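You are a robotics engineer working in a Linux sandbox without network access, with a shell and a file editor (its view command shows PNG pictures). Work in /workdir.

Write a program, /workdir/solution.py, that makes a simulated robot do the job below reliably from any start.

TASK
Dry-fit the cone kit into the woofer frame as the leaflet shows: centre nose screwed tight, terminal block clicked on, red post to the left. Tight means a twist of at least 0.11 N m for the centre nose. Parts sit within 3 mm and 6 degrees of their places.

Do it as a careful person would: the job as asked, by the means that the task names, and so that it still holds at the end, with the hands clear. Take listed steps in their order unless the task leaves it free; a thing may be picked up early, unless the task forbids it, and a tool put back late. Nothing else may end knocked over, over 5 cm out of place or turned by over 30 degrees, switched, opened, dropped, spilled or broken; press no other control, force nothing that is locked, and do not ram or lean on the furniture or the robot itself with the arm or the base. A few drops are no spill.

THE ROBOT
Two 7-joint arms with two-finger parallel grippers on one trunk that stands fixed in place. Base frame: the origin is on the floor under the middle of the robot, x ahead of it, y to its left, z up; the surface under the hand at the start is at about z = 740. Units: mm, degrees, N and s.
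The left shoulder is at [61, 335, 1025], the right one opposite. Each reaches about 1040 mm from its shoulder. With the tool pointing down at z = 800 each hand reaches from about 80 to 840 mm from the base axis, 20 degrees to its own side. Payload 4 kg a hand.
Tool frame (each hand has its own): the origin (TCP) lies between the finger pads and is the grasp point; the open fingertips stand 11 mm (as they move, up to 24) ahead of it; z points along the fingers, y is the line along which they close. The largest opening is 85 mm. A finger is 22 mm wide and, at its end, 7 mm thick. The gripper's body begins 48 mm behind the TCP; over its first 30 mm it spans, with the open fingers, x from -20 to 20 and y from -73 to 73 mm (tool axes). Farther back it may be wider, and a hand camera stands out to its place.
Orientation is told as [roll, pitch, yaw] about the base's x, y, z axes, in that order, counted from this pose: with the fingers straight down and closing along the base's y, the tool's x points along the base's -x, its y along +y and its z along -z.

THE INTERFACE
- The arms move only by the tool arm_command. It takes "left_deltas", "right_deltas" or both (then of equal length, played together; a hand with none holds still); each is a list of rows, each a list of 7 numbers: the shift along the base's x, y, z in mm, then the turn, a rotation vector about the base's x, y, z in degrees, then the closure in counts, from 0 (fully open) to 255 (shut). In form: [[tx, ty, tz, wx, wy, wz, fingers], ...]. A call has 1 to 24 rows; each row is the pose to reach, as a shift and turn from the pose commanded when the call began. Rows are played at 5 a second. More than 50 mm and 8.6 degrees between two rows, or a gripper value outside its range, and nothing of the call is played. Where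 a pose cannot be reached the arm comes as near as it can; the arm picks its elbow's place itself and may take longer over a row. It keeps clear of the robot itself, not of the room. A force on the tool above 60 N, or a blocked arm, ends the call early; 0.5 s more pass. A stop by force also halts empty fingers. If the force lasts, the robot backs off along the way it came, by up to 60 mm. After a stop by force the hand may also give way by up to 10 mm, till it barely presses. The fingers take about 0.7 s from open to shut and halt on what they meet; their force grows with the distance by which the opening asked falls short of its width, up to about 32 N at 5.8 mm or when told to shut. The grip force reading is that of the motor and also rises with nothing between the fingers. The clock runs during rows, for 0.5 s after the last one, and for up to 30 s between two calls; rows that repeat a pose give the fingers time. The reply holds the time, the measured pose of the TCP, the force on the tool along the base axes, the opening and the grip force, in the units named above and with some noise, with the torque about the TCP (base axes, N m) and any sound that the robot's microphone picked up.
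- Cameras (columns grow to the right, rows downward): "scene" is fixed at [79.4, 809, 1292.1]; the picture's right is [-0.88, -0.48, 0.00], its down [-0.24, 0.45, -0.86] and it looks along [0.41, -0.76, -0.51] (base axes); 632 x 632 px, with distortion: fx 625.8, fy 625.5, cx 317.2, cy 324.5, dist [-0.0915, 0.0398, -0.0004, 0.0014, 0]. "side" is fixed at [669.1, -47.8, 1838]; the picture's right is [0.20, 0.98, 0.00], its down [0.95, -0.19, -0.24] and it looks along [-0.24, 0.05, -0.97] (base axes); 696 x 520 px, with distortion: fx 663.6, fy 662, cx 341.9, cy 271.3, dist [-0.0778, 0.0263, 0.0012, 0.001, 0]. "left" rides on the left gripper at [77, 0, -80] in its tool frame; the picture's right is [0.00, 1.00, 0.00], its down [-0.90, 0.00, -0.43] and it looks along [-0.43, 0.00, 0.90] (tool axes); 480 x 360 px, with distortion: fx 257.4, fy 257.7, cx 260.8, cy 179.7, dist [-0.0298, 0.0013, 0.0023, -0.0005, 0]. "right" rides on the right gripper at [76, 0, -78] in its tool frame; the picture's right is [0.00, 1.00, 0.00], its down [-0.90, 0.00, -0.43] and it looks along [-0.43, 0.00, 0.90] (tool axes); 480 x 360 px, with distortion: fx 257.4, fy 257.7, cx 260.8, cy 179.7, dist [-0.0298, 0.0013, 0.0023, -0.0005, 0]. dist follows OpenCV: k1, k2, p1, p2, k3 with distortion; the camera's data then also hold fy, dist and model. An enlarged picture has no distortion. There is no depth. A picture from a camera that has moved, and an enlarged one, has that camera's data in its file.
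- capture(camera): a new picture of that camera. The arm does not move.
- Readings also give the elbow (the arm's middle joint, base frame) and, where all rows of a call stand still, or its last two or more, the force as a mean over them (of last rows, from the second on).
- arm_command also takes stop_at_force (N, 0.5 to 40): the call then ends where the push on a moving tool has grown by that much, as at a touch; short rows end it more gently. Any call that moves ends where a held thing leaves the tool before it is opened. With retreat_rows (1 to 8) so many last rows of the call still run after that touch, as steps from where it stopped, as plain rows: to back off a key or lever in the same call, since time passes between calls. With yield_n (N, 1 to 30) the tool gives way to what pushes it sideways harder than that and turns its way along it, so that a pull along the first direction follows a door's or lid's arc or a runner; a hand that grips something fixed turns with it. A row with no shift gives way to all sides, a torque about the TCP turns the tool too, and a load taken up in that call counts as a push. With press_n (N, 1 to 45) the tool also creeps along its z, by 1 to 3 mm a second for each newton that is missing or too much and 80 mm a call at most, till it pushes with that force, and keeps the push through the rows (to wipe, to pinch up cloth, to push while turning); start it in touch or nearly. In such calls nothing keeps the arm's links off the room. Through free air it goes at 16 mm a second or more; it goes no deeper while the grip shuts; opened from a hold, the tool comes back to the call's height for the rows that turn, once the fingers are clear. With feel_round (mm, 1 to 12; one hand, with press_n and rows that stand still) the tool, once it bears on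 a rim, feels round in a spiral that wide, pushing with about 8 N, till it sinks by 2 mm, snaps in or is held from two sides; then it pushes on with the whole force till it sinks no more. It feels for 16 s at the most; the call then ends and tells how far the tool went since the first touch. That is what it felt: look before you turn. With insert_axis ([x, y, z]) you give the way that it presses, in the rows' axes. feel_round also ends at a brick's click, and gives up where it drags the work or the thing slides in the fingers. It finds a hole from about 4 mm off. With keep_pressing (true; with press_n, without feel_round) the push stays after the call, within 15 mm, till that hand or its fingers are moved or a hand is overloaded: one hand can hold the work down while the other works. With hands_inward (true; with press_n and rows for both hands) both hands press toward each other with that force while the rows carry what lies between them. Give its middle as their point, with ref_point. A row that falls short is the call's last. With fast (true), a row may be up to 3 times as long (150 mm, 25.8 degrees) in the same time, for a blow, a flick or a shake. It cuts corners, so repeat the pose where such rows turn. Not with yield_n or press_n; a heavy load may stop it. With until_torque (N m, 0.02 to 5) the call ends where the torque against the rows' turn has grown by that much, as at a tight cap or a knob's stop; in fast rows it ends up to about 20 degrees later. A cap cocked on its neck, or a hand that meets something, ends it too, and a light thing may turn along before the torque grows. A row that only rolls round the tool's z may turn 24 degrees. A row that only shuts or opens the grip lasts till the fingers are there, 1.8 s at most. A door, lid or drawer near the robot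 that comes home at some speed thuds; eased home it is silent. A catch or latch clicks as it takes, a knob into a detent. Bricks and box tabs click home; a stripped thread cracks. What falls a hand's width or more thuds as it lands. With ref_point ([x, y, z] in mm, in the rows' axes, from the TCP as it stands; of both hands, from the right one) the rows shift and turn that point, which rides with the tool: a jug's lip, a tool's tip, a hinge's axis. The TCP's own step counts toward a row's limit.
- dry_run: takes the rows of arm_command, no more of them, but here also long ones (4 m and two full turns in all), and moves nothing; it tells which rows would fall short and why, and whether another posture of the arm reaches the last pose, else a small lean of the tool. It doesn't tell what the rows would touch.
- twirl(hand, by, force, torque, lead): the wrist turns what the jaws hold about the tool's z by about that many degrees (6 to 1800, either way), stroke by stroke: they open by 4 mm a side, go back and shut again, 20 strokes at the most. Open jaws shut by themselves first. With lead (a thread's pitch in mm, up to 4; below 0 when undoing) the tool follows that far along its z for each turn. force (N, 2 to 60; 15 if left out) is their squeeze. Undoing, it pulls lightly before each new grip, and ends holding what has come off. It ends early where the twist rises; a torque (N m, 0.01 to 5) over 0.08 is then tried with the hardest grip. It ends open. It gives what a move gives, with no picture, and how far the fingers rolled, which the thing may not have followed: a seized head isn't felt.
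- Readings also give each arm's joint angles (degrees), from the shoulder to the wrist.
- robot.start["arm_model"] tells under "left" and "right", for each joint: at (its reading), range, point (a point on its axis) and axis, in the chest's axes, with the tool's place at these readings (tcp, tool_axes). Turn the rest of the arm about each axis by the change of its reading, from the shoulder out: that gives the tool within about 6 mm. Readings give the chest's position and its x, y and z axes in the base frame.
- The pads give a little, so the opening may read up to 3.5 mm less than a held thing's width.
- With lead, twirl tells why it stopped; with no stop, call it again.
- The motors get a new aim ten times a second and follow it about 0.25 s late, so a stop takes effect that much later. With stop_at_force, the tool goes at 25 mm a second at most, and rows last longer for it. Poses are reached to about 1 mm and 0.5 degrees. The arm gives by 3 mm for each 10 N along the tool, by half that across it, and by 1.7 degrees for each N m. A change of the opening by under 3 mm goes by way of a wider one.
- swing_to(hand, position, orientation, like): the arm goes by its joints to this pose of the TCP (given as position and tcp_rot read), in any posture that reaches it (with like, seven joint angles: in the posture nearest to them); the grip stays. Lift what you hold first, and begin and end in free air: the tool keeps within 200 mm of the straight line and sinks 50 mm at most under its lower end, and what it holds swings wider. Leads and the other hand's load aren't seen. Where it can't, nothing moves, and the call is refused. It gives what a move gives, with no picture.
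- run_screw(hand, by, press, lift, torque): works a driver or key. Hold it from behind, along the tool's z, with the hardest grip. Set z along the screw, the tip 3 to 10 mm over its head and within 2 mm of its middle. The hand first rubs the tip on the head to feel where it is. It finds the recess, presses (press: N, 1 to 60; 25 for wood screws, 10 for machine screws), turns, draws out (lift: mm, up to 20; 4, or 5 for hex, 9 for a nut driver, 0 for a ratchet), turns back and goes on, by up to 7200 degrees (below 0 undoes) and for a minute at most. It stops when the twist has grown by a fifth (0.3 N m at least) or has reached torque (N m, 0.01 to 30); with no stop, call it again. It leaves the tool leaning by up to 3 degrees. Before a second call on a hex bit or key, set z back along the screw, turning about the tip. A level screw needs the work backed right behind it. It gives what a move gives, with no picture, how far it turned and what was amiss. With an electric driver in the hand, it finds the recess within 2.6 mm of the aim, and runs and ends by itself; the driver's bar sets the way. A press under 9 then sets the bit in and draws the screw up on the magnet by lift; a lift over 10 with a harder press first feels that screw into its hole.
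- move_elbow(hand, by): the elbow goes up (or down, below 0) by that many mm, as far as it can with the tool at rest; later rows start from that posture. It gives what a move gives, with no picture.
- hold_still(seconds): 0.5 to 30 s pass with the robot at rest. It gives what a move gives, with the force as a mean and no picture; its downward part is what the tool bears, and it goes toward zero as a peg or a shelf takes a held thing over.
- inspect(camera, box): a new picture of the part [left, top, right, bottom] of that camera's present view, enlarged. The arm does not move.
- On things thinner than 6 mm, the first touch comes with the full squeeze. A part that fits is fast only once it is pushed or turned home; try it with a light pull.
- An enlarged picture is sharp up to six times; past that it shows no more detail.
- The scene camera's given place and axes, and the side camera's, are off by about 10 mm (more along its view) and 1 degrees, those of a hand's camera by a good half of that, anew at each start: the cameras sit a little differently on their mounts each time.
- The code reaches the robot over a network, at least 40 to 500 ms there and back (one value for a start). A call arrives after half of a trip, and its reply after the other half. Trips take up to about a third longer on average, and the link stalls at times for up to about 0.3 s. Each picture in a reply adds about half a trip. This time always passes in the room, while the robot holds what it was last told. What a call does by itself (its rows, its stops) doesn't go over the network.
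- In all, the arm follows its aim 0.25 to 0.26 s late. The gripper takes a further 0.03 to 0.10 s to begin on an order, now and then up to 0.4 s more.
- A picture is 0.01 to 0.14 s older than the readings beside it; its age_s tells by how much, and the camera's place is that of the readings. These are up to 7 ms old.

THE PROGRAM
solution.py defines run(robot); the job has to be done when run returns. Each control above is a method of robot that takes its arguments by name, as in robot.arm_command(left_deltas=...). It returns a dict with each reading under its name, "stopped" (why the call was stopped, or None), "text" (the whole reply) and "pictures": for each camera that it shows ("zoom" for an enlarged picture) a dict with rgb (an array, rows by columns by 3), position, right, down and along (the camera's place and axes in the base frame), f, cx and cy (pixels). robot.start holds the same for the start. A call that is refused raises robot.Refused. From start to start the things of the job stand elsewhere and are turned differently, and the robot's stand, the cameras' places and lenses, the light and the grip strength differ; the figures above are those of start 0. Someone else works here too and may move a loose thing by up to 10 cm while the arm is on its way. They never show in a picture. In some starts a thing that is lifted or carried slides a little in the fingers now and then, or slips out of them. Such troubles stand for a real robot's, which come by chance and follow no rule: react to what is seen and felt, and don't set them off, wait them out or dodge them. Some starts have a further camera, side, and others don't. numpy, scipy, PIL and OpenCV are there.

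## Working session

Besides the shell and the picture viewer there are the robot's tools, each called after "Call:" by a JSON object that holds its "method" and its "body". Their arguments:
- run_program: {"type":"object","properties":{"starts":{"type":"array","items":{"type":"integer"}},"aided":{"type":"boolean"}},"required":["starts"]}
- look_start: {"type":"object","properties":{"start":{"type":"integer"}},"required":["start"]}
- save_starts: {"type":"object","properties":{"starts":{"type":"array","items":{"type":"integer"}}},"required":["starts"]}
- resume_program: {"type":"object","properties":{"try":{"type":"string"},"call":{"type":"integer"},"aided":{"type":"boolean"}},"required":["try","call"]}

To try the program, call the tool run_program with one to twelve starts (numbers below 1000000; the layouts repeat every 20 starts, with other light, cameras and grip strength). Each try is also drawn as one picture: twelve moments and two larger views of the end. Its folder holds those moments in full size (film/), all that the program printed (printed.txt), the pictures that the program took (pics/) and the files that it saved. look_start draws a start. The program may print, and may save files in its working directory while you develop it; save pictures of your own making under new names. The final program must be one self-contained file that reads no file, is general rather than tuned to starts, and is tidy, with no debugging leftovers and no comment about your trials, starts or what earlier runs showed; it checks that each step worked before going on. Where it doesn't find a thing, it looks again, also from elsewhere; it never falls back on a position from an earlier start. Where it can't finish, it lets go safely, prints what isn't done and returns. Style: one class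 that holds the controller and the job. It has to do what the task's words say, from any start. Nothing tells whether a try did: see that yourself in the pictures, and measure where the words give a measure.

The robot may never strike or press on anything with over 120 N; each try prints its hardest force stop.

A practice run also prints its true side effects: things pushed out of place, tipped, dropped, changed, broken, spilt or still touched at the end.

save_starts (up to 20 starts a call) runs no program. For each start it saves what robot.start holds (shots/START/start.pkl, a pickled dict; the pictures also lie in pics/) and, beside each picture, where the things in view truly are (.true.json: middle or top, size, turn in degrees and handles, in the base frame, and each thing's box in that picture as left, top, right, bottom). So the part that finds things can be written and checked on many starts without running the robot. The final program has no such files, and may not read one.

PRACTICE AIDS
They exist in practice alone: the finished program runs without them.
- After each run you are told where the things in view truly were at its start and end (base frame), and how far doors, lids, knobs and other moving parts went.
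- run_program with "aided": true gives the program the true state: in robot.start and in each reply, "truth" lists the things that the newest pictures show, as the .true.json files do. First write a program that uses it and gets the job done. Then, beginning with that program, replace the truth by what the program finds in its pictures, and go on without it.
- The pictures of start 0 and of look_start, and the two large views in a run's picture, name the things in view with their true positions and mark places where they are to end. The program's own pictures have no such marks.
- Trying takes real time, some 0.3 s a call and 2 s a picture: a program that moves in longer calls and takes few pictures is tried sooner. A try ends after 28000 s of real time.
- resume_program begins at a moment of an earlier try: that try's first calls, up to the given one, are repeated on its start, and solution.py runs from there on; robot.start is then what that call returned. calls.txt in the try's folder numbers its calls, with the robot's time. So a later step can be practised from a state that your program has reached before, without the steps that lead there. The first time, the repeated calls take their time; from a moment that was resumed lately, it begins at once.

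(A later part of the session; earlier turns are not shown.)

```bash
cd /workdir && cat build.sh && wc -l src/*.py && cat src/p1.py
```

```text
#!/bin/bash
# build.sh [final]
cd /workdir
if [ "$1" = final ]; then cat src/p1.py src/p2.py src/p3.py | grep -v '#D$' > solution.py; else cat src/p1.py src/p2.py src/p3.py > solution.py; fi
python -m pyflakes solution.py 2>/dev/null; python -c "import solution"; wc -l solution.py
   334 src/a_vision.py
   216 src/b_proto.py
   275 src/p1.py
   233 src/p2.py
   813 src/p3.py
    12 src/r1.py
     5 src/res0.py
    27 src/x_peck.py
  1915 total
"""Dry-fits the cone kit into the woofer frame, in the order of the leaflet.

Lengths are mm, angles degrees. A pose is a 4 x 4 matrix; a part's origin is the middle of its foot.
"""
from types import SimpleNamespace

import cv2
import numpy as np
from scipy.ndimage import gaussian_filter, gaussian_filter1d
from scipy.spatial.transform import Rotation

TABLE_Z = 740.0
TABLE_RGB = np.array([200.0, 172.0, 128.0])
UP = np.array([0.0, 0.0, 1.0])
TOOL_DOWN = np.diag([-1.0, 1.0, -1.0])
CAMERA_IN_TOOL = np.array([77.0, 0.0, -80.0])

# Colour keys: weights of red, green and blue.
LIGHT = np.array([0.3, 0.4, 0.3])
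WARM = np.array([1.0, 0.0, -1.0])       # zero for any grey
ORANGE = np.array([0.7, 0.0, -1.1])     # zero for the table, in light or shade
RED = np.array([0.9, -1.0, 0.0])
ANY = np.zeros(3)                       # any change of colour


# ---------------------------------------------------------------- geometry

def pose_of(position, yaw=0.0, pitch=0.0, roll=0.0):
    pose = np.eye(4)
    pose[:3, :3] = Rotation.from_euler("xyz", [roll, pitch, yaw], degrees=True).as_matrix()
    pose[:3, 3] = position
    return pose


def tool_pose(position, yaw=0.0, pitch=0.0, roll=0.0):
    pose = pose_of(position, yaw, pitch, roll)
    pose[:3, :3] = pose[:3, :3] @ TOOL_DOWN
    return pose


def apply(pose, points):
    return np.asarray(points, float) @ pose[:3, :3].T + pose[:3, 3]


def nudged(pose, change):
    """The pose shifted by change[:3] and turned by change[3:], both in its own axes."""
    step = np.eye(4)
    step[:3, :3] = cv2.Rodrigues(np.radians(change[3:]))[0]
    step[:3, 3] = change[:3]
    return pose @ step


def shifted(pose, shift):
    return pose_of(shift) @ pose


def yaw_of(pose):
    return np.degrees(np.arctan2(pose[1, 0], pose[0, 0]))


def tilt_of(pose):
    return np.degrees(np.arccos(np.clip(pose[2, 2], -1, 1)))


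def wrapped(angle):
    return (angle + 180.0) % 360.0 - 180.0


def heading(angle):
    angle = np.radians(angle)
    return np.stack([np.cos(angle), np.sin(angle), np.zeros_like(angle)], -1)


def norm(vectors):
    return np.linalg.norm(vectors, axis=-1)


# ---------------------------------------------------------------- cameras

def make_view(picture, mount, balance):
    """A picture with its camera. mount corrects the camera's given pose, balance its colour cast."""
    given = np.eye(4)
    axes = np.array([picture["right"], picture["down"], picture["along"]], float).T
    given[:3, :3] = Rotation.from_matrix(axes).as_matrix()
    given[:3, 3] = picture["position"]
    image = cv2.GaussianBlur(picture["rgb"].astype(np.float32) * np.float32(balance), (0, 0), 0.7)
    return SimpleNamespace(
        image=image, given=given, pose=nudged(given, mount), dist=picture.get("dist"), masks=None,
        focal=np.array([picture["f"], picture.get("fy", picture["f"])]),
        centre=np.array([picture["cx"], picture["cy"]]))


def project(view, points):
    local = (np.asarray(points, float) - view.pose[:3, 3]) @ view.pose[:3, :3]
    flat = local[..., :2] / np.maximum(local[..., 2:], 1e-3)
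    if view.dist is not None:
        k1, k2, p1, p2, k3 = view.dist
        x, y = np.clip(flat[..., 0], -2, 2), np.clip(flat[..., 1], -2, 2)
        r = x * x + y * y
        scale = 1 + r * (k1 + r * (k2 + r * k3))
        flat = np.stack([x * scale + 2 * p1 * x * y + p2 * (r + 2 * x * x),
                         y * scale + p1 * (r + 2 * y * y) + 2 * p2 * x * y], -1)
    return flat * view.focal + view.centre


def in_picture(view, pixels, margin=2):
    height, width = view.image.shape[:2]
    return ((pixels >= margin) & (pixels <= np.array([width, height]) - 1 - margin)).all(-1)


def sample(image, pixels):
    pixels = pixels.astype(np.float32)
    return cv2.remap(image, pixels[..., 0], pixels[..., 1], cv2.INTER_LINEAR,
                     borderMode=cv2.BORDER_REPLICATE)


def pixels_per_mm(view, point):
    return view.focal[0] / ((point - view.pose[:3, 3]) @ view.pose[:3, 2])


def behind(view, points, body):
    """Which points lie within a body's outline in the picture, or within a millimetre of it."""
    corners = cv2.convexHull(np.float32(project(view, body)))[:, 0]
    normals = (np.roll(corners, -1, 0) - corners)[:, ::-1] * [1, -1]
    beyond = ((project(view, points)[:, None] - corners) * normals).sum(2) / norm(normals)
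    return beyond.max(1) < 1.0 + pixels_per_mm(view, body.mean(0))


def plan_view(view, middle, half, step):
    """The picture resampled on the level plane through middle: colours, points and what is in view."""
    ticks = np.arange(-half, half + step / 2, step)
    points = np.stack(np.meshgrid(ticks, ticks, [0.0], indexing="ij"), -1)[:, :, 0] + middle
    pixels = project(view, points)
    blur = 0.4 * step * pixels_per_mm(view, middle)
    image = cv2.GaussianBlur(view.image, (0, 0), blur) if blur > 0.7 else view.image
    return sample(image, pixels), points, in_picture(view, pixels)


# ---------------------------------------------------------------- edge models and their fit

def edge(points, along, outward, key, side=0):
    """Rows of an edge model. The colour key rises across the edge toward outward.

    side 1 (-1) keeps a point only where outward faces toward (away from) the camera.
    """
    columns = [np.broadcast_to(column, points.shape) for column in (points, along, outward, key)]
    return np.column_stack(columns + [np.full(len(points), side)])


def ring(radius, z, key, side=0, span=(0, 360), middle=(0, 0), count=72):
    angles = span[0] + (np.arange(count) + 0.5) / count * (span[1] - span[0])
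    return edge(heading(angles) * radius + [*middle, z], heading(angles + 90), heading(angles), key, side)


def line(start, end, key, side=0, count=10):
    """A level edge; outward is to the right of the way from start to end."""
    start, end = np.array(start, float), np.array(end, float)
    along = (end - start) / norm(end - start)
    points = start + np.linspace(0.1, 0.9, count)[:, None] * (end - start)
    return edge(points, along, np.cross(along, UP), key, side)


def revolved(profile):
    return np.vstack([heading(np.arange(0, 360, 5.0)) * radius + z * UP for radius, z in profile])


def cuboid(low, high, step=8.0):
    ticks = [np.linspace(a, b, int((b - a) / step) + 1 + (b > a)) for a, b in zip(low, high)]
    return np.stack(np.meshgrid(*ticks), -1).reshape(-1, 3)


def shape(edges=(), body=None, key=None, covers=()):
    """An edge model: fixed edges, the outline of a body with its colour key, and bodies that hide edges."""
    return SimpleNamespace(edges=np.vstack([np.zeros((0, 13)), *edges]), body=body, key=key, covers=covers)


def placed(model, pose):
    rows = model.edges
    rows = np.column_stack([apply(pose, rows[:, :3]), rows[:, 3:6] @ pose[:3, :3].T, rows[:, 6:9] @ pose[:3, :3].T,
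                            rows[:, 9:]])
    return shape([rows], None if model.body is None else apply(pose, model.body), model.key)


def outline(view, pose, body, key, count=72):
    """The edge model of a convex body's silhouette."""
    pixels = project(view, apply(pose, body))
    loop = cv2.convexHull(pixels.astype(np.float32), returnPoints=False)[:, 0]
    loop = np.append(loop, loop[0])
    run = np.append(0, np.cumsum(norm(np.diff(pixels[loop], axis=0))))
    marks = (np.arange(count)[:, None] + [0.0, 0.5, 1.0]) / count * run[-1]
    before, points, after = np.stack([np.interp(marks, run, body[loop, k]) for k in range(3)], -1).swapaxes(0, 1)
    along = (after - before) / norm(after - before)[:, None]
    outward = np.cross(along, points - apply(np.linalg.inv(pose), view.pose[:3, 3]))
    outward *= (np.sign((outward * (points - body.mean(0))).sum(1)) / norm(outward))[:, None]
    return edge(points, along, outward, key)


def match_edges(view, model, pose, reach, hidden=None):
    """Pairs the model's points with the picture's edges up to reach mm away."""
    rows = model.edges
    if model.body is not None:
        rows = np.vstack([rows, outline(view, pose, model.body, model.key)])
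    eye = apply(np.linalg.inv(pose), view.pose[:3, 3])
    rows = rows[rows[:, 12] * ((eye - rows[:, :3]) * rows[:, 6:9]).sum(1) >= 0]
    world = apply(pose, rows[:, :3])
    keep = in_picture(view, project(view, world), 4)
    for body in model.covers:
        keep &= ~behind(view, world, apply(pose, body))
    if hidden is not None:
        keep &= ~hidden(view, world)
    rows = rows[keep]
    if len(rows) < 8:
        return None
    pixels = project(view, world[keep])
    along = project(view, apply(pose, rows[:, :3] + 0.1 * rows[:, 3:6])) - pixels
    outward = project(view, apply(pose, rows[:, :3] + 0.1 * rows[:, 6:9])) - pixels
    normals = along[:, ::-1] * [1, -1]
    normals *= (np.sign((normals * outward).sum(1)) / (norm(normals) + 1e-9))[:, None]
    scale = pixels_per_mm(view, pose[:3, 3])
    span = max(reach * scale, 1.5)
    steps = np.arange(-np.ceil(span) - 4, np.ceil(span) + 4.1, 0.5)
    colours = sample(view.image, pixels[:, None] + steps[None, :, None] * normals[:, None])
    change = 2 * gaussian_filter1d(colours, 1.6, axis=1, order=1)
    keys = rows[:, None, 9:12]
    slope = np.where(keys.any(2), (change * keys).sum(2), norm(change))
    peak = (slope >= np.roll(slope, 1, 1)) & (slope >= np.roll(slope, -1, 1)) & (abs(steps) <= span)
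    merit = np.where(peak, slope * np.exp(-0.5 * (steps / span) ** 2), 0)
    index = np.arange(len(rows))
    best = np.clip(merit.argmax(1), 1, len(steps) - 2)
    low, top, high = (slope[index, best + k] for k in (-1, 0, 1))
    offset = steps[best] + 0.5 * np.clip(0.5 * (low - high) / (low - 2 * top + high - 1e-9), -0.5, 0.5)
    return SimpleNamespace(view=view, points=rows[:, :3], normals=normals, scale=scale,
                           found=merit[index, best] > 1.0, pixels=pixels + offset[:, None] * normals)


def misfit(match, pose):
    """How far, in pixels, each model point lies from its edge."""
    gaps = ((project(match.view, apply(pose, match.points)) - match.pixels) * match.normals).sum(1)
    return gaps[match.found]


def robust_solve(residuals, values, spread, softness, rounds=4):
    """Gauss-Newton with Cauchy weights. spread is each value's prior about zero; 0 holds it."""
    values = values.copy()
    free = np.flatnonzero(spread)
    for _ in range(rounds):
        gaps = residuals(values)
        slopes = np.stack([(residuals(values + 0.01 * np.eye(len(values))[k]) - gaps) / 0.01 for k in free], 1)
        weighted = slopes.T / (1 + (gaps / softness) ** 2) / softness ** 2
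        prior = 1 / spread[free] ** 2
        values[free] -= np.linalg.solve(weighted @ slopes + np.diag(prior), weighted @ gaps + prior * values[free])
    return values


def fit_model(view, model, start, spread, reaches=(4, 2, 1, 0.6), hidden=None):
    """Moves a model onto the picture's edges. Gives its pose and the share of points that agree."""
    change, spread = np.zeros(6), np.array(spread, float)
    for reach in reaches:
        match = match_edges(view, model, nudged(start, change), reach, hidden)
        if match is None or match.found.sum() < 8:
            return start, 0.0
        change = robust_solve(lambda c: misfit(match, nudged(start, c)), change, spread,
                              max(0.5, 0.25 * reach * match.scale))
    pose = nudged(start, change)
    return pose, (abs(misfit(match, pose)) < max(0.8, 0.35 * match.scale)).sum() / len(match.points)


def round_about(pose, radius):
    return [pose, *(shifted(pose, radius * way) for way in heading(np.arange(0, 360, 60.0)))]


def best_fit(view, model, starts, spread, reaches=(4, 2, 1, 0.6), hidden=None):
    return max((fit_model(view, model, start, spread, reaches, hidden) for start in starts), key=lambda fit: fit[1])
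```

```bash
cd /workdir && cat src/p2.py
```

```text
# ---------------------------------------------------------------- the frame, the leaflet and the kit

RIM_RADIUS, RIM_Z = 79.0, 78.0
PIN_RADIUS, TAB_Z = 95.5, 71.5
ARC_INNER, ARC_OUTER, ARC_HALF_ANGLE = 64.2, 75.7, 42.0
ARC_MIDDLE = (ARC_INNER + ARC_OUTER) / 2
LEAFLET_HALF_WIDTH, LEAFLET_SLOPE = 210.0, np.array([193.0, 0.0, 265.0])


def frame_shape(empty):
    """The frame, with its tab toward -x."""
    corners = [(-80, 16.8, TAB_Z), (-105, 16.8, TAB_Z), (-105, -16.8, TAB_Z), (-80, -16.8, TAB_Z)]
    edges = [ring(RIM_RADIUS, z, WARM, side, (-165, 165), count=160) for z, side in ((RIM_Z, -1), (73, 1))]
    for start, end in zip(corners, corners[1:]):
        edges += [line(start, end, WARM, -1, 16), line(start - 2 * UP, end - 2 * UP, WARM, 1, 16)]
    for angle in range(0, 360, 60) if empty else ():
        window = (angle + 11, angle + 49)
        edges += [ring(63.15, 71, -WARM, -1, window, count=14), ring(63.15, 73.3, -WARM, 1, window, count=14)]
    return shape(edges)


def arc_shape():
    """A gasket, bulging toward +x; the origin is under the middle of its strip."""
    edges, span, middle = [], (-ARC_HALF_ANGLE + 1, ARC_HALF_ANGLE - 1), (-ARC_MIDDLE, 0)
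    for z, side in ((9.6, -1), (0, 1)):
        edges += [ring(ARC_OUTER, z, -ORANGE, side, span, middle, 30),
                  ring(ARC_INNER, z, ORANGE, -side, span, middle, 30)]
        for angle, radii in ((ARC_HALF_ANGLE, (ARC_OUTER, ARC_INNER)), (-ARC_HALF_ANGLE, (ARC_INNER, ARC_OUTER))):
            edges.append(line(*(heading(angle) * radius + [*middle, z] for radius in radii), -ORANGE, side, 14))
    return shape(edges)


def block_shape():
    """The terminal block, with its red post toward +y."""
    edges = []
    for z, post_z, side in ((15.6, 20.3, -1), (0, 16.3, 1)):
        corners = [(7.8, -15.7, z), (7.8, 15.7, z), (-7.8, 15.7, z), (-7.8, -15.7, z), (7.8, -15.7, z)]
        edges += [line(start, end, LIGHT, side) for start, end in zip(corners, corners[1:])]
        edges += [ring(4.5, post_z, -RED, side, middle=(0, 8), count=36),
                  ring(4.5, post_z, -LIGHT, side, middle=(0, -8), count=36)]
    return shape(edges)


def kit_part(name, model, body, colour, area, **measures):
    """A part: its edge model, points on its surface, the test for its colour and its area seen from above.

    Among the measures, width is what the fingers grip, tips their height over the foot and spare their
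    extra opening. closing, for a part that is not round, is the bearing along which they close.
    entry, inside and seat are the foot's heights where it meets the work, where it has surely gone in and
    where it rests; play is how far off it still goes in. rest is the pose of a part that has fallen over.
    """
    defaults = {"closing": None, "squeeze": 7.0, "play": 0.8, "rest": None, "fitted_model": model,
                "height": body[:, 2].max(), "radius": norm(body[:, :2]).max()}
    return SimpleNamespace(name=name, model=model, body=body, colour=colour, area=area, **{**defaults, **measures})


def fallen(part, hold, area, edges=()):
    """A round part lying on its side, its top toward +x, with the origin that far from its foot."""
    rest = pose_of([-hold, 0, part.radius], pitch=90)
    return kit_part(part.name, placed(shape(edges, part.body, part.model.key), rest), apply(rest, part.body),
                    part.colour, area, width=part.width, tips=3, spare=16, closing=90, rest=rest)


EMPTY_FRAME, FRAME, ARC_SHAPE = frame_shape(True), frame_shape(False), arc_shape()
FRAME_BODY = np.vstack([revolved([(RIM_RADIUS, RIM_Z), (RIM_RADIUS, 70), (60, 50), (45, 30), (45, 10), (5, 84)]),
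                        cuboid((-105, -17, 70), (-79, 17, 78))])
COIL_BODY = revolved([(13.9, 0), (13.9, 12), (13.3, 35), (13.3, 57.3)])
NOSE_BODY = revolved([(11.3, 0), (11.3, 23), (10.6, 28), (8.6, 33), (5.2, 38), (1.4, 41)])

COIL = kit_part(
    "voice coil", shape([ring(11.9, 57.3, LIGHT)], COIL_BODY, -ORANGE), COIL_BODY, "orange", (400, 2400),
    fitted_model=shape([ring(11.3, 57.3, WARM), ring(13.3, 57.3, -WARM, -1)]),
    width=26.6, tips=34, spare=16, entry=71, inside=66, seat=12)
SPIDER = kit_part(
    "spider ring", shape([ring(14.3, 11.6, LIGHT), ring(16.5, 11.6, -LIGHT)], revolved([(36, 0), (36, 2.4)]), -ORANGE),
    revolved([(36, 0), (36, 2.4), (16.5, 11.6)]), "yellow", (1800, 5500),
    width=32.6, tips=5, spare=14, entry=70, inside=66, seat=36)
WOOFER = kit_part(
    "woofer cone", shape([], revolved([(71.8, 25.6), (71.8, 27.1)]), LIGHT),
    revolved([(16.3, 0), (72, 25), (72, 26.5), (58, 30)]), "black", (9000, 21000),
    width=32.8, tips=10.5, spare=7, entry=70, inside=66, seat=48)
TREBLE = kit_part(
    "treble cone", shape([ring(26.0, 20.4, -LIGHT), ring(14.1, 10, LIGHT)]),
    revolved([(15.3, 0), (15.3, 10), (26, 20.4)]), "cream", (900, 4200),
    width=51, tips=9, spare=16, squeeze=6, entry=70, inside=67, seat=64)
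NOSE = kit_part(
    "centre nose", shape([], NOSE_BODY, ANY), NOSE_BODY, "grey", (90, 1100),
    width=22.4, tips=15, spare=16, entry=84, inside=81, seat=78.2)
ARC = kit_part(
    "gasket arc", ARC_SHAPE, ARC_SHAPE.edges[:, :3], "orange", (800, 2400),
    width=13, tips=4.8, spare=14, closing=0, entry=78, inside=76.3, seat=75, play=1.6)
BLOCK = kit_part(
    "terminal block", block_shape(), cuboid((-8, -16, 0), (8, 16, 20.3)), "red and black", (300, 1300),
    width=31.9, tips=4.5, spare=14, closing=90, entry=78, inside=80, seat=75.5)
NOSE_TIGHT_Z, BLOCK_HOME_Z = 72.0, 71.3

STEPS = [COIL, SPIDER, WOOFER, TREBLE, NOSE, ARC, ARC, ARC, ARC, BLOCK]
WINDING = heading(np.linspace(125, 235, 24)) * 13.6 + 12 * UP
FALLEN = [fallen(COIL, 29, (900, 2600), [edge(WINDING, np.cross(UP, WINDING) / 13.6, UP, LIGHT)]),
          fallen(NOSE, 15.5, (90, 1300))]
KIT = {part.name: part for part in STEPS}


# ---------------------------------------------------------------- finding things

def disc(radius):
    return cv2.getStructuringElement(cv2.MORPH_ELLIPSE, (2 * max(int(round(radius)), 1) + 1,) * 2)


def colour_masks(view):
    """Which pixels have the table's colour, and which that of each kind of part."""
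    if view.masks is not None:
        return view.masks
    red, green, blue = np.moveaxis(np.log(view.image + 8), -1, 0)
    warm, ruddy, light = red - blue - 0.42, red - green - 0.145, green - np.log(180)
    scale = view.focal[0] / (view.pose[2, 3] - TABLE_Z)
    table = (abs(warm) < 0.15) & (abs(ruddy) < 0.1) & (light > -1.1)
    smooth = cv2.GaussianBlur(light, (0, 0), max(0.5, 0.5 * scale))
    sharp = np.hypot(*np.gradient(smooth)) * scale > 0.028
    plain = cv2.erode(np.uint8(table), disc(4 * scale)) > 0
    masks = {
        "orange": (warm > 0.2) & (ruddy > 0.14),
        "yellow": (warm > 0.35) & (ruddy < 0.2 * warm),
        "black": (warm < -0.22) & (light < -0.4),
        "cream": cv2.morphologyEx(np.uint8(sharp & plain), cv2.MORPH_CLOSE, disc(6 * scale)),
        "grey": (cv2.GaussianBlur(warm, (0, 0), scale) < -0.1) & (light > -1.0),
        "red and black": (warm < -0.15) | (ruddy > 0.3) | (light < -1.1),
        "table": table}
    view.masks = {colour: np.uint8(mask) for colour, mask in masks.items()}
    return view.masks


def on_level(view, pixels, z):
    """The points at height z that are seen at these pixels of a picture without distortion."""
    rays = np.append((pixels - view.centre) / view.focal, np.ones_like(pixels[..., :1]), -1) @ view.pose[:3, :3].T
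    return view.pose[:3, 3] + rays * (z - view.pose[2, 3]) / rays[..., 2:]


def blobs(view, part, table_z):
    """The outlines of patches that have the part's colour and size and lie on the table."""
    masks = colour_masks(view)
    scale = view.focal[0] / (view.pose[2, 3] - table_z)
    for contour in cv2.findContours(masks[part.colour], cv2.RETR_LIST, cv2.CHAIN_APPROX_NONE)[0]:
        pixels = contour[:, 0].astype(float)
        if len(pixels) < 8 or cv2.contourArea(contour, True) > 0 or not in_picture(view, pixels).all():
            continue
        points = on_level(view, pixels, table_z + part.height / 2)
        if not part.area[0] < cv2.contourArea(np.float32(points[:, :2])) < part.area[1]:
            continue
        patch = cv2.drawContours(np.zeros_like(masks["table"]), [contour], -1, 1, -1)
        around = cv2.dilate(patch, disc(12 * scale)) > cv2.dilate(patch, disc(4 * scale))
        if masks["table"][around].mean() > 0.55:
            yield points


def find_parts(view, part, table_z):
    """The parts of that kind that rest on the table in this view, as pairs of pose and quality."""
    for points in blobs(view, part, table_z):
        middle, size, turn = cv2.minAreaRect(np.float32(points[:, :2]))
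        if part.closing is None:
            starts = round_about(pose_of([*middle, table_z]), 5)
        else:
            inset = (part.body.min(0) + part.body.max(0)) / 2 * [1, 1, 0]
            turn += 90 * ((size[0] > size[1]) == (part.rest is None))
            flips = (-15, 0, 15, 165, 180, 195) if part.rest is None else range(0, 360, 20)
            starts = [pose_of([*middle, table_z], turn + flip) @ pose_of(-inset) for flip in flips]
        yield best_fit(view, part.model, starts, [8, 8, 0, 0, 0, 0 if part.closing is None else 10], (5, 3, 1.5, 0.8))


def find_frame(view, middle, half, model, scales=(1.0,), yaws=range(-21, 22, 7)):
    """The frame's pose and quality. Its rim is a band that lacks the table's colour, with table round it."""
    step = 2.0
    colours, points, seen = plan_view(view, middle + RIM_Z * UP, half + 90, step)
    warm = np.log((colours[..., 0] + 8) / (colours[..., 2] + 8)) - 0.42
    table = np.where(seen, np.clip(1.6 - abs(warm) / 0.16, 0, 1), 0.5).astype(np.float32)
    radius = np.hypot(*np.meshgrid(*[np.arange(-100, 101, step)] * 2))
    best, spot = -np.inf, None
    for scale in scales:
        band, outside = ((radius > low * scale) & (radius < high * scale) for low, high in ((70, 78), (80, 87)))
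        score = cv2.filter2D(table, -1, np.float32(outside / outside.sum() - band / band.sum()))
        score[abs(points - middle)[..., :2].max(-1) > half] = -1
        if score.max() > best:
            best, eye = score.max(), view.pose[:3, 3]
            spot = eye + (points[np.unravel_index(score.argmax(), score.shape)] - eye) / scale
    spread = [5, 5, 10 * (len(scales) > 1), 0, 0, 5]
    pose, quality = best_fit(view, model, [pose_of(spot - RIM_Z * UP, yaw) for yaw in yaws], spread)
    return pose, min(quality, best + 0.2)


def find_leaflet(views, frame):
    """The pose of the middle of the leaflet's foot: a grey board behind the frame. None without one."""
    across = np.linspace(-195, 195, 14)[:, None] * [0, 1, 0]
    rising = np.linspace(0.05, 0.3, 5)[:, None] * LEAFLET_SLOPE
    inside, outside = (np.vstack([across + [margin, 0, 0], *(rising + [0, side * (LEAFLET_HALF_WIDTH - margin), 0]
                                                             for side in (1, -1))]) for margin in (6, -6))
    tables = [np.float32(colour_masks(view)["table"]) for view in views]

    def contrast(spots, yaw):
        total, count = 0.0, 1e-6
        for view, table in zip(views, tables):
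            first, second = (project(view, spots[:, None] + apply(pose_of([0, 0, 0], yaw), points))
                             for points in (inside, outside))
            seen = in_picture(view, first) & in_picture(view, second)
            total, count = total + seen * (sample(table, second) - sample(table, first)), count + seen
        return (total / count).mean(1)

    spots = cuboid(frame[:3, 3] + [100, -260, 0], frame[:3, 3] + [380, 260, 0], 6.0)
    scores = {yaw: contrast(spots, yaw) for yaw in range(-12, 13, 2)}
    yaw = max(scores, key=lambda turn: scores[turn].max())
    return pose_of(spots[scores[yaw].argmax()], yaw) if scores[yaw].max() > 0.4 else None


def calibrate(views, sightings):
    """The camera's mount and the frame's pose that explain all views of the empty frame."""
    start = pose_of([*np.mean([pose[:2, 3] for pose in sightings], 0), TABLE_Z], yaw_of(sightings[0]))
    spread = np.array([6, 6, 12, 0.7, 0.7, 0.7, 30, 30, 3, 0, 0, 10])
    values = np.zeros(12)
    matches = [match_edges(view, EMPTY_FRAME, pose, 1.5) for view, pose in zip(views, sightings)]

    def residuals(trial):
        for view in views:
            view.pose = nudged(view.given, trial[:6])
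        return np.concatenate([misfit(match, nudged(start, trial[6:])) for match in matches])

    for softness in (30, 3):
        values = robust_solve(residuals, values, spread, softness)
    for reach in (2, 1, 1, 1):
        if reach == 1 and abs(values[8]) < 3.5:
            values[8] = spread[8] = 0       # the views tell the table's height less well than it is known
        residuals(values)
        matches = [match_edges(view, EMPTY_FRAME, nudged(start, values[6:]), reach) for view in views]
        values = robust_solve(residuals, values, spread, 0.5)
    return values[:6], nudged(start, values[6:]), np.median(abs(residuals(values)))
```

```bash
cd /workdir && sed -n 1,420p src/p3.py
```

```text
# ---------------------------------------------------------------- the hand's shape

SIDE = {"left": 1, "right": -1}
OTHER = {"left": "right", "right": "left"}
WRIST_BEHIND_TCP = 309.5
WRIST_NEAREST, WRIST_FARTHEST = 245.0, 722.0      # from the shoulder
FINGER_HALF_WIDTH = 11.0


def tip_reach(opening):
    """How far the fingertips stand ahead of the TCP."""
    return np.interp(opening, [0, 9, 18, 35, 52, 70, 85], [24.0, 24.4, 24.2, 23.2, 20.6, 16.2, 11.0])


def hand_boxes(opening):
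    """The hand in tool axes, as boxes with rounded edges: low corner, high corner and radius."""
    inner, tip, half = opening / 2, tip_reach(opening), FINGER_HALF_WIDTH
    knuckle = max(inner + 31, 55)
    return [((-half, inner, tip - 40), (half, inner + 8, tip), 0),
            ((-half, -inner - 8, tip - 40), (half, -inner, tip), 0),
            ((-18, -inner - 24, -50), (18, inner + 24, tip - 36), 0),
            ((-20, -knuckle, -90), (20, knuckle, -48), 0),
            ((0, 0, -400), (0, 0, -118), 47),
            ((82, 0, -90), (82, 0, -90), 22),
            ((40, -46, -175), (72, 46, -140), 0),
            ((-62, -20, -135), (-40, 20, -90), 0)]


def clearance(tool, boxes, obstacles):
    """The least distance between boxes that ride on the tool and the obstacles' points."""
    points = apply(np.linalg.inv(tool), obstacles)
    return min(norm(points - np.clip(points, low, high)).min() - radius for low, high, radius in boxes)


def lowest(tool, boxes):
    """The height of the lowest point of boxes that ride on the tool."""
    return tool[2, 3] + min(np.minimum(tool[2, :3] * low, tool[2, :3] * high).sum() - radius
                            for low, high, radius in boxes)


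def leaflet_body():
    """Points on the leaning board and on the two open ends of its stand."""
    sheet = cuboid((0, -LEAFLET_HALF_WIDTH, 0), (LEAFLET_SLOPE[0], LEAFLET_HALF_WIDTH, 0), 9.0)
    sheet[:, 2] = sheet[:, 0] * LEAFLET_SLOPE[2] / LEAFLET_SLOPE[0]
    ends = sheet[abs(sheet[:, 1]) == LEAFLET_HALF_WIDTH]
    return np.vstack([sheet, *(ends * [1, 1, share] for share in np.arange(0, 1, 0.1))])


def coordinates(tool, near):
    """A tool pose as x, y, z, yaw, pitch and roll, with the yaw wound to within half a turn of near."""
    roll, pitch, yaw = Rotation.from_matrix(tool[:3, :3] @ TOOL_DOWN).as_euler("xyz", degrees=True)
    return np.array([*tool[:3, 3], near + wrapped(yaw - near), pitch, roll])


def tool_at(point):
    return tool_pose(point[:3], *point[3:])


def grip_pose(part, yaw, pitch=0.0, roll=0.0):
    """The tool pose, in the part's axes, that grips it at its origin; leaning, the tips keep off the table."""
    tool = tool_pose([0, 0, part.tips], yaw, pitch, roll) @ pose_of([0, 0, -tip_reach(part.width)])
    fingers = hand_boxes(part.width + part.spare)[:2]
    return shifted(tool, max(0, part.tips - 2 - lowest(tool, fingers)) * UP)


def grips_for(part):
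    """Ways to grip a part, in its own axes, each with a cost that is zero for the plain ones."""
    if part.closing is None:
        return [(grip_pose(part, yaw), 0) for yaw in range(0, 360, 15)]
    spots = [(np.eye(4), 0)]
    if part is ARC:
        spots += [(pose_of(ARC_MIDDLE * (heading(angle) - [1, 0, 0]), angle), 6 + abs(angle) / 6)
                  for angle in (-24.0, -12.0, 12.0, 24.0)]
    return [(spot @ grip_pose(part, part.closing + flip, pitch, roll), cost + 16 * bool(pitch) + 17 * bool(roll))
            for spot, cost in spots for flip in (90, -90)
            for pitch, roll in ((0, 0), (-20, 0), (20, 0), (0, -10), (0, 10))]


def thing(part, pose, quality=1.0):
    return SimpleNamespace(part=part, pose=pose, quality=quality)


def body_of(item):
    return apply(item.pose, item.part.body)


# ---------------------------------------------------------------- the robot and its job

NOSE_TORQUE = 0.18


class WooferJob:
    """The controller and the job. A RuntimeError means that the job cannot go on."""

    def __init__(self, robot):
        start = robot.start
        self.robot, self.state = robot, start
        self.aim = {hand: self.reading(hand) for hand in SIDE}
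        self.opening = {hand: 85.0 for hand in SIDE}
        self.mount = {hand: np.zeros(6) for hand in SIDE}
        self.balance = {hand: np.ones(3) for hand in SIDE}
        self.camera_seat = {hand: np.linalg.inv(self.tool(hand)) @ self.view_of(hand, start["pictures"][hand]).given
                            for hand in SIDE}
        self.shoulder = {hand: np.add(start["chest position"], start["arm_model"][hand]["point"][1]) for hand in SIDE}
        self.hand = None            # the hand at work; the other one is parked
        self.load = None            # the part in its fingers, in tool axes
        self.loose = []             # the parts still to be fitted, in the base frame
        self.fitted = []            # the parts in place, in the frame's axes
        self.frame = {}             # the frame's pose as each hand's own readings give it
        self.fixtures = np.zeros((0, 3))
        self.table = None           # the corners of an area that is surely table
        self.bad_grips = []         # hands and tool poses that did not get their part
        self.sounds = ""
        np.set_printoptions(suppress=True, linewidth=200)  #D

    # ------------------------------------------------------------ moving

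    def reading(self, hand):
        """The measured tool pose. Its yaw counts whole turns of the wrist, as the last joint tells them."""
        position = np.array(self.state[hand + "_position"], float)
        roll, pitch, yaw = self.state[hand + "_tcp_rot"]
        forearm = apply(tool_pose(position, yaw, pitch, roll), [0, 0, -WRIST_BEHIND_TCP]) - self.state[hand + "_elbow"]
        last_joint = self.state[hand + "_joint angles"][6]
        wound = np.degrees(np.arctan2(forearm[1], forearm[0])) + SIDE[hand] * (180 - last_joint)
        return np.array([*position, wound + wrapped(yaw - wound), pitch, roll])

    def tool(self, hand):
        return tool_at(self.reading(hand))

    def easy_yaw(self, hand, position):
        """The yaw at which the wrist is in the middle of its range; it turns 155 degrees either way."""
        away = position - self.shoulder[hand]
        return np.degrees(np.arctan2(away[1], away[0])) + SIDE[hand] * 174

    def within_reach(self, hand, tool):
        """The tool pose, leaning about its TCP as far as the arm's reach makes necessary."""
        axis = np.cross(tool[:3, 3] - self.shoulder[hand], UP)
        lean = cv2.Rodrigues(np.radians(0.25) * axis / norm(axis))[0]
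        tool = tool.copy()
        for _ in range(140):
            reach = norm(tool[:3, 3] - WRIST_BEHIND_TCP * tool[:3, 2] - self.shoulder[hand])
            if WRIST_NEAREST <= reach <= WRIST_FARTHEST:
                break
            tool[:3, :3] = (lean if reach > WRIST_FARTHEST else lean.T) @ tool[:3, :3]
        return tool

    def lean_for(self, hand, tool):
        return tilt_of(np.linalg.inv(tool) @ self.within_reach(hand, tool))

    def merit(self, hand, tool, boxes, obstacles, wish=None):
        """How good a tool pose is: its room up to 20 mm, less the lean and the turn that it takes."""
        leaning, easy = self.within_reach(hand, tool), self.easy_yaw(hand, tool[:3, 3])
        sideways, lean = np.degrees(norm((leaning - tool)[:3, 1:3].T))
        yaw = coordinates(tool, easy)[3]
        turn = abs(yaw - (self.aim[hand][3] if wish is None else wish))
        room = clearance(leaning, boxes, obstacles)
        return (min(room, 20) + 3 * min(room - 4, 0) - 0.01 * turn - 0.3 * lean - 2 * sideways
                - 100 * (abs(yaw - easy) > 156))

    def accept(self, reply):
        self.state = reply
        self.sounds += str(reply.get("heard") or "")

    def play(self, hand, path, **options):
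        """Sends one call's rows and follows the commanded pose. True if nothing stopped the call."""
        start = self.aim[hand]
        closure = np.interp(self.opening[hand], [0, 9, 18.3, 35, 52.3, 85], [255, 230, 200, 150, 100, 0])
        turns = [Rotation.from_matrix(tool_at(point)[:3, :3] @ tool_at(start)[:3, :3].T) for point in path]
        rows = [[*(point - start)[:3], *turn.as_rotvec(degrees=True), closure] for point, turn in zip(path, turns)]
        self.accept(self.robot.arm_command(**{hand + "_deltas": np.array(rows).tolist()}, **options))
        now, way, text = self.reading(hand), path[-1] - start, self.state["text"]
        if "row's line" in text and norm(way[:3]) > 1:
            self.aim[hand] = start + way * ((now - start)[:3] @ way[:3]) / (way[:3] @ way[:3])
        elif self.state["stopped"] or "commanded pose" in text:
            self.aim[hand] = now
            if not options or 'left the tool' in text: print('   STOP', hand, self.state['t'], now.round(1), self.state[hand + '_width'], self.state['stopped'], self.state.get('heard'))  #D
        elif "press_n" in options:
            self.aim[hand] = now - np.append(0.3 * self.state[hand + "_contact_force"][2] * UP, np.zeros(3))
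        else:
            at_rest = len(path) > 1 and np.array_equal(path[-1], path[-2])
            self.aim[hand] = path[-1] + at_rest * np.where(abs(now - path[-1]) > 2.5, 1.0, 0.25) * (now - path[-1])
            if at_rest and abs(now - path[-1]).max() > 3.5: print('   OFF', hand, self.state['t'], (now - path[-1]).round(1), self.state[hand + '_joint angles'])  #D
        self.ext = getattr(self, 'ext', [0, 0]); self.ext = [min(self.ext[0], self.state['right_elbow'][1]), max(self.ext[1], abs(self.state[hand + '_joint angles'][6]))]  #D
        return not self.state["stopped"]

    def move(self, hand, goal, step=38.0, rest=1, **options):
        """Goes straight to goal, a tool pose or its coordinates. True if nothing stopped it."""
        start = self.aim[hand]
        goal = coordinates(goal, start[3]) if goal.ndim == 2 else goal
        length = max(norm((goal - start)[:3]) / step, abs(goal - start)[3:].sum() / 7.8)
        calls = int(length / 19) + 1
        count = int(length / calls) + 1
        speeds = np.ones(count) if options or length < 1 else np.array([0.4, *np.ones(count - 1), 0.45, 0.15])
        for call in range(calls):
            shares = (call + np.cumsum(speeds) / speeds.sum()) / calls
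            points = [start + share * (goal - start) for share in shares]
            path = [coordinates(self.within_reach(hand, tool_at(point)), point[3]) for point in points]
            if not self.play(hand, path + path[-1:] * rest * (call == calls - 1), **options):
                return False
        return True

    def settle(self, hand, tool):
        """Goes to a tool pose close by, and again while the arm stands off to the side."""
        for _ in range(3):
            if not self.move(hand, tool, step=10) or norm((self.tool(hand) - tool)[:2, 3]) < 0.7:
                break

    def rise(self, hand, by, **options):
        return self.move(hand, shifted(tool_at(self.aim[hand]), by * UP), **options)

    def set_fingers(self, hand, opening):
        self.opening[hand] = opening
        self.play(hand, [self.aim[hand]])

    def obstacles(self, hand, but=None):
        on_frame = np.vstack([FRAME_BODY, *map(body_of, self.fitted)])
        return np.vstack([self.fixtures, apply(self.frame[hand], on_frame),
                          *(body_of(item) for item in self.loose if item is not but)])

    def outline_of_hand(self, hand):
        boxes = hand_boxes(max(self.opening[hand], self.state[hand + "_width"]))
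        if self.load:
            boxes.append((body_of(self.load).min(0), body_of(self.load).max(0), 0))
        return boxes

    def carrying_height(self, hand, tool):
        """The TCP's height at which the hand, turned like tool, passes over the frame and all on it."""
        top = max([84, *(body_of(item)[:, 2].max() for item in self.fitted)])
        return self.frame[hand][2, 3] + top + 22 + tool[2, 3] - lowest(tool, self.outline_of_hand(hand))

    def travel(self, hand, tool, rest=2):
        """Goes up, across and down to a tool pose, by the first way that keeps clear of all that is known.

        Below the carrying height it feels its way down. True if it got there.
        """
        goal = coordinates(tool, self.easy_yaw(hand, tool[:3, 3]))
        boxes, obstacles = self.outline_of_hand(hand), self.obstacles(hand)
        floor = max(self.carrying_height(hand, end) for end in (tool, self.tool(hand)))
        best, way = -np.inf, None
        for higher, nearer in ((0, 0), (0, 70), (60, 0), (60, 70), (0, 150), (60, 150), (190, 70)):
            first, last = (np.array([*end[:2], max(end[2], floor + higher), *end[3:]]) for end in (self.aim[hand], goal))
            detour = [np.array([max(min(end[0], 400), end[0] - nearer), *end[1:]]) for end in (first, last)]
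            stops = [first, *detour, last]
            points = np.vstack([np.linspace(a, b, 24 if norm(b - a) else 1) for a, b in zip(stops, stops[1:])])
            room = np.array([clearance(tool_at(point), boxes, obstacles) for point in points])
            if room.min() > best:
                best, way = room.min(), stops
            if room.min() >= min(16, room[0] - 1, room[-1] - 1):
                break
        if best < 16 or higher or nearer: print('   way', higher, nearer, round(best))  #D
        for stop, before in zip(way, [self.aim[hand], *way]):
            if norm(stop - before) > 0.01 and not self.move(hand, stop, rest=rest * (norm(stop - goal) < 0.01)):
                return False
        return way[-1][2] == goal[2] or self.move(hand, goal, step=6, rest=rest, stop_at_force=6)

    def park(self, hand):
        self.opening[hand] = 85.0
        aside = np.clip(self.frame[hand][1, 3] + SIDE[hand] * 400, -420, 420)
        self.travel(hand, tool_pose([400, aside, 1010], SIDE[hand] * 90), rest=0)

    def take_turn(self, hand):
        """Lets this hand work, with the other one out of the way."""
        if self.hand != hand:
            self.park(OTHER[hand])
            self.hand = hand

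    def hand_for(self, position):
        """The hand that reaches this place and the frame with less lean, or else with less ado."""
        def effort(hand):
            away = (self.frame[hand][:3, 3] - self.shoulder[hand]) * [1, 1, 0]
            far_side = self.frame[hand][:3, 3] + ARC_MIDDLE * away / norm(away) + 105 * UP
            misses = sum(each == hand and norm((tool[:3, 3] - position)[:2]) < 40 for each, tool in self.bad_grips)
            return (1000 * self.lean_for(hand, tool_pose(position + 30 * UP)) - SIDE[hand] * position[1]
                    + 300 * self.lean_for(hand, tool_pose(far_side)) + 200 * (hand != self.hand) + 900 * (misses // 2))

        return min(SIDE, key=effort)

    # ------------------------------------------------------------ looking

    def view_of(self, hand, picture):
        return make_view(picture, self.mount[hand], self.balance[hand])

    def zoom(self, hand, box):
        self.zooms = getattr(self, 'zooms', -1) + 1  #D
        return self.robot.inspect(camera=hand, box=[int(round(side)) for side in box])["pictures"]["zoom"]

    def photo(self, hand, points, margin):
        """A view from the hand's camera, enlarged to show the points and so many mm round them."""
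        whole = self.view_of(hand, self.robot.start["pictures"][hand])
        whole.pose = nudged(self.tool(hand) @ self.camera_seat[hand], self.mount[hand])
        size = np.array(whole.image.shape[1::-1], float)
        pixels = project(whole, points[:, None] + margin * heading(np.arange(0, 360, 30.0))).reshape(-1, 2)
        low, high = pixels.min(0), pixels.max(0)
        half = size * np.clip(((high - low) / size).max(), 1 / 5, 1) / 2
        spot = np.clip((low + high) / 2, half, size - half)
        return self.view_of(hand, self.zoom(hand, [*(spot - half), *(spot + half)]))

    def look_at(self, hand, point, radius, distance, ahead, aside=0.0, pitch=0.0, yaw=None):
        """Takes the camera to where point lies that far off, so many degrees ahead and aside, for a view."""
        sight = np.array([-np.tan(np.radians(ahead)), np.tan(np.radians(aside)), 1.0])
        offset = distance * sight / norm(sight) + CAMERA_IN_TOOL
        yaw = self.aim[hand][3] if yaw is None else yaw
        self.opening[hand], obstacles = 85.0, self.obstacles(hand)
        tools = [tool_pose(point, yaw + turn, pitch) @ pose_of(-offset) for turn in np.arange(-180, 180, 15)]
        self.travel(hand, max(tools, key=lambda tool: self.merit(hand, tool, hand_boxes(85), obstacles, yaw)))
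        return self.photo(hand, point[None], radius)

    def shade(self, hand, behind_load=False):
        """A test for points that the fingers, and if asked their load, hide from the camera."""
        tool, width = self.tool(hand), self.state[hand + "_width"]
        to_tool = np.linalg.inv(tool)

        def hidden(view, points):
            shares = np.linspace(0, 0.8, 60)[:, None, None]
            x, y, z = np.moveaxis(apply(to_tool, points + shares * (view.pose[:3, 3] - points)), -1, 0)
            back = tip_reach(width) - z
            covered = ((abs(x) < 12.5 + 8 * (back > 36)) & (back > -1.5) & (abs(y) < width / 2 + 10 + 0.6 * back)
                       & (abs(y) > (width / 2 - 1) * (back < 45))).any(0)
            return covered | behind(view, points, apply(tool, body_of(self.load))) if behind_load else covered

        return hidden

    def survey(self):
        """Views of the whole table: each hand looks from its own side and from the middle."""
        views = {}
        for hand in SIDE:
            self.opening[hand] = 85.0
            self.rise(hand, max(0, 1000 - self.aim[hand][2]), rest=0)
            self.move(hand, np.array([500, SIDE[hand] * 310, 1110, SIDE[hand] * 90, 0, 0]), rest=2)
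        for hand in SIDE:
            pictures = []
            for aside in (310, 30):
                self.move(hand, np.array([500, SIDE[hand] * aside, 1110, SIDE[hand] * 90, 0, 0]), rest=2)
                pictures += [self.zoom(hand, box) for box in ((0, 0, 330, 250), (150, 0, 480, 250))]
            if hand == "left":
                self.move(hand, np.array([400, 400, 1050, 90, 0, 0]), rest=0)
            table = [plan_view(view, np.array([500, view.pose[1, 3], TABLE_Z]), 130, 6)
                     for view in (self.view_of(hand, picture) for picture in pictures)]
            self.balance[hand] *= TABLE_RGB / np.median(np.vstack([colours[seen] for colours, _, seen in table]), 0)
            views[hand] = [self.view_of(hand, picture) for picture in pictures]
        self.hand = "right"
        return views

    def calibrate_hand(self, hand):
        """Finds how the hand's camera is mounted, from views of the empty frame. True if they agree."""
        self.take_turn(hand)
        views, sightings, middle = [], [], self.frame[hand][:3, 3]
        for yaw, distance, ahead, aside, pitch in ((70, 260, 14, -20, 0), (60, 210, 14, 20, 22), (150, 260, 14, 20, 0),
                                                   (210, 210, 14, -18, -10), (125, 165, 18, 0, 0)):
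            view = self.look_at(hand, middle + RIM_Z * UP, 115, distance, ahead, aside, pitch, SIDE[hand] * yaw)
            pose, quality = find_frame(view, middle, 36, EMPTY_FRAME, np.arange(0.86, 1.15, 0.04))
            self.qs = getattr(self, 'qs', []) + [round(float(quality), 2)]  #D
            if quality > 0.3:
                views.append(view)
                sightings.append(pose)
        if len(views) < 4:
            return False
        mount, frame, error = calibrate(views, sightings)
        print('MOUNT', hand, mount.round(2).tolist(), 'FRAME', frame[:3, 3].round(2).tolist(), round(yaw_of(frame), 2), round(error, 3), self.qs[-5:])  #D
        if error < 0.6:
            self.mount[hand], self.frame[hand] = mount, frame
        return error < 0.6

    def missing(self, part):
        known = sum(item.part.name == part.name for item in self.loose + self.fitted)
        return sum(step.name == part.name for step in STEPS) - known

    def note_parts(self, views, kinds):
        """Adds parts of these kinds that rest on the table to the loose ones, the best matches first."""
        frame = self.frame[self.hand][:3, 3]
        found = [thing(part, pose, quality) for part in kinds for view in views
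                 for pose, quality in find_parts(view, part, frame[2]) if quality > 0.45]
        for item in sorted(found, key=lambda item: (item.part.name == NOSE.name, -item.quality)):
            spot, points = item.pose[:3, 3], body_of(item)[::4, None, :2]
            taken = any(norm(other.pose[:3, 3] - spot) < 12 or norm(points - body_of(other)[:, :2]).min() < 1.5
                        for other in self.loose)
            if self.missing(item.part) and not taken and norm(spot - frame) > 55 and abs(spot[1] - frame[1]) < 530:
                self.loose.append(item)

    def get_bearings(self):
        """Finds the frame and the leaflet, calibrates both cameras and lists the parts."""
        for _ in range(3):
            views = self.survey()
            both = views["left"] + views["right"]
            frame, quality = max((find_frame(view, np.array([500, 0, TABLE_Z]), 240, EMPTY_FRAME, (0.96, 1.0, 1.04))
                                  for view in both), key=lambda fit: fit[1])
            frame[2, 3] = TABLE_Z
            self.frame = {hand: frame for hand in SIDE}
            leaflet = find_leaflet(both, frame)
            if leaflet is not None:
                self.fixtures = apply(leaflet, leaflet_body())
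            if quality > 0.35 and all(self.calibrate_hand(hand) for hand in ("right", "left")):
                break
        else:
            raise RuntimeError("the frame was not found")
        for hand in SIDE:
            for view in views[hand]:
                view.pose = nudged(view.given, self.mount[hand])
        self.note_parts(both, KIT.values())
        self.table = cv2.convexHull(np.float32(self.obstacles(self.hand)[len(self.fixtures):, :2]))
        print('LOOSE', self.state['t'], [(i.part.name[:6], *i.pose[:2, 3].round().astype(int).tolist(), round(float(i.quality), 2)) for i in self.loose], leaflet is not None and leaflet[:2, 3].round())  #D

    def frame_model(self):
        return shape([FRAME.edges], covers=[body_of(item) for item in self.fitted if item.pose[2, 3] > WOOFER.seat])

    def update_frame(self, hand, pose):
        change = pose[:3, 3] - self.frame[hand][:3, 3]
        self.frame = {each: pose_of(self.frame[each][:3, 3] + change, yaw_of(pose)) for each in SIDE}

    def see_frame(self, hand):
        """Measures the frame anew with the empty hand, looking round for it if it has moved. Gives the view."""
        for attempt in range(4):
            if attempt:
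                middle, yaw = self.frame[hand][:3, 3], yaw_of(self.frame[hand])
                view = self.look_at(hand, middle + RIM_Z * UP, 220, 320, 15, yaw=self.aim[hand][3] + SIDE[hand] * 90 * (attempt - 1))
                pose, quality = find_frame(view, middle, 130, self.frame_model(), yaws=yaw + np.arange(-42, 43, 6))
                print('   wide frame', pose[:3, 3].round(1), yaw_of(pose).round(1), quality, self.picno('wide'))  #D
                if quality > 0.4:
```

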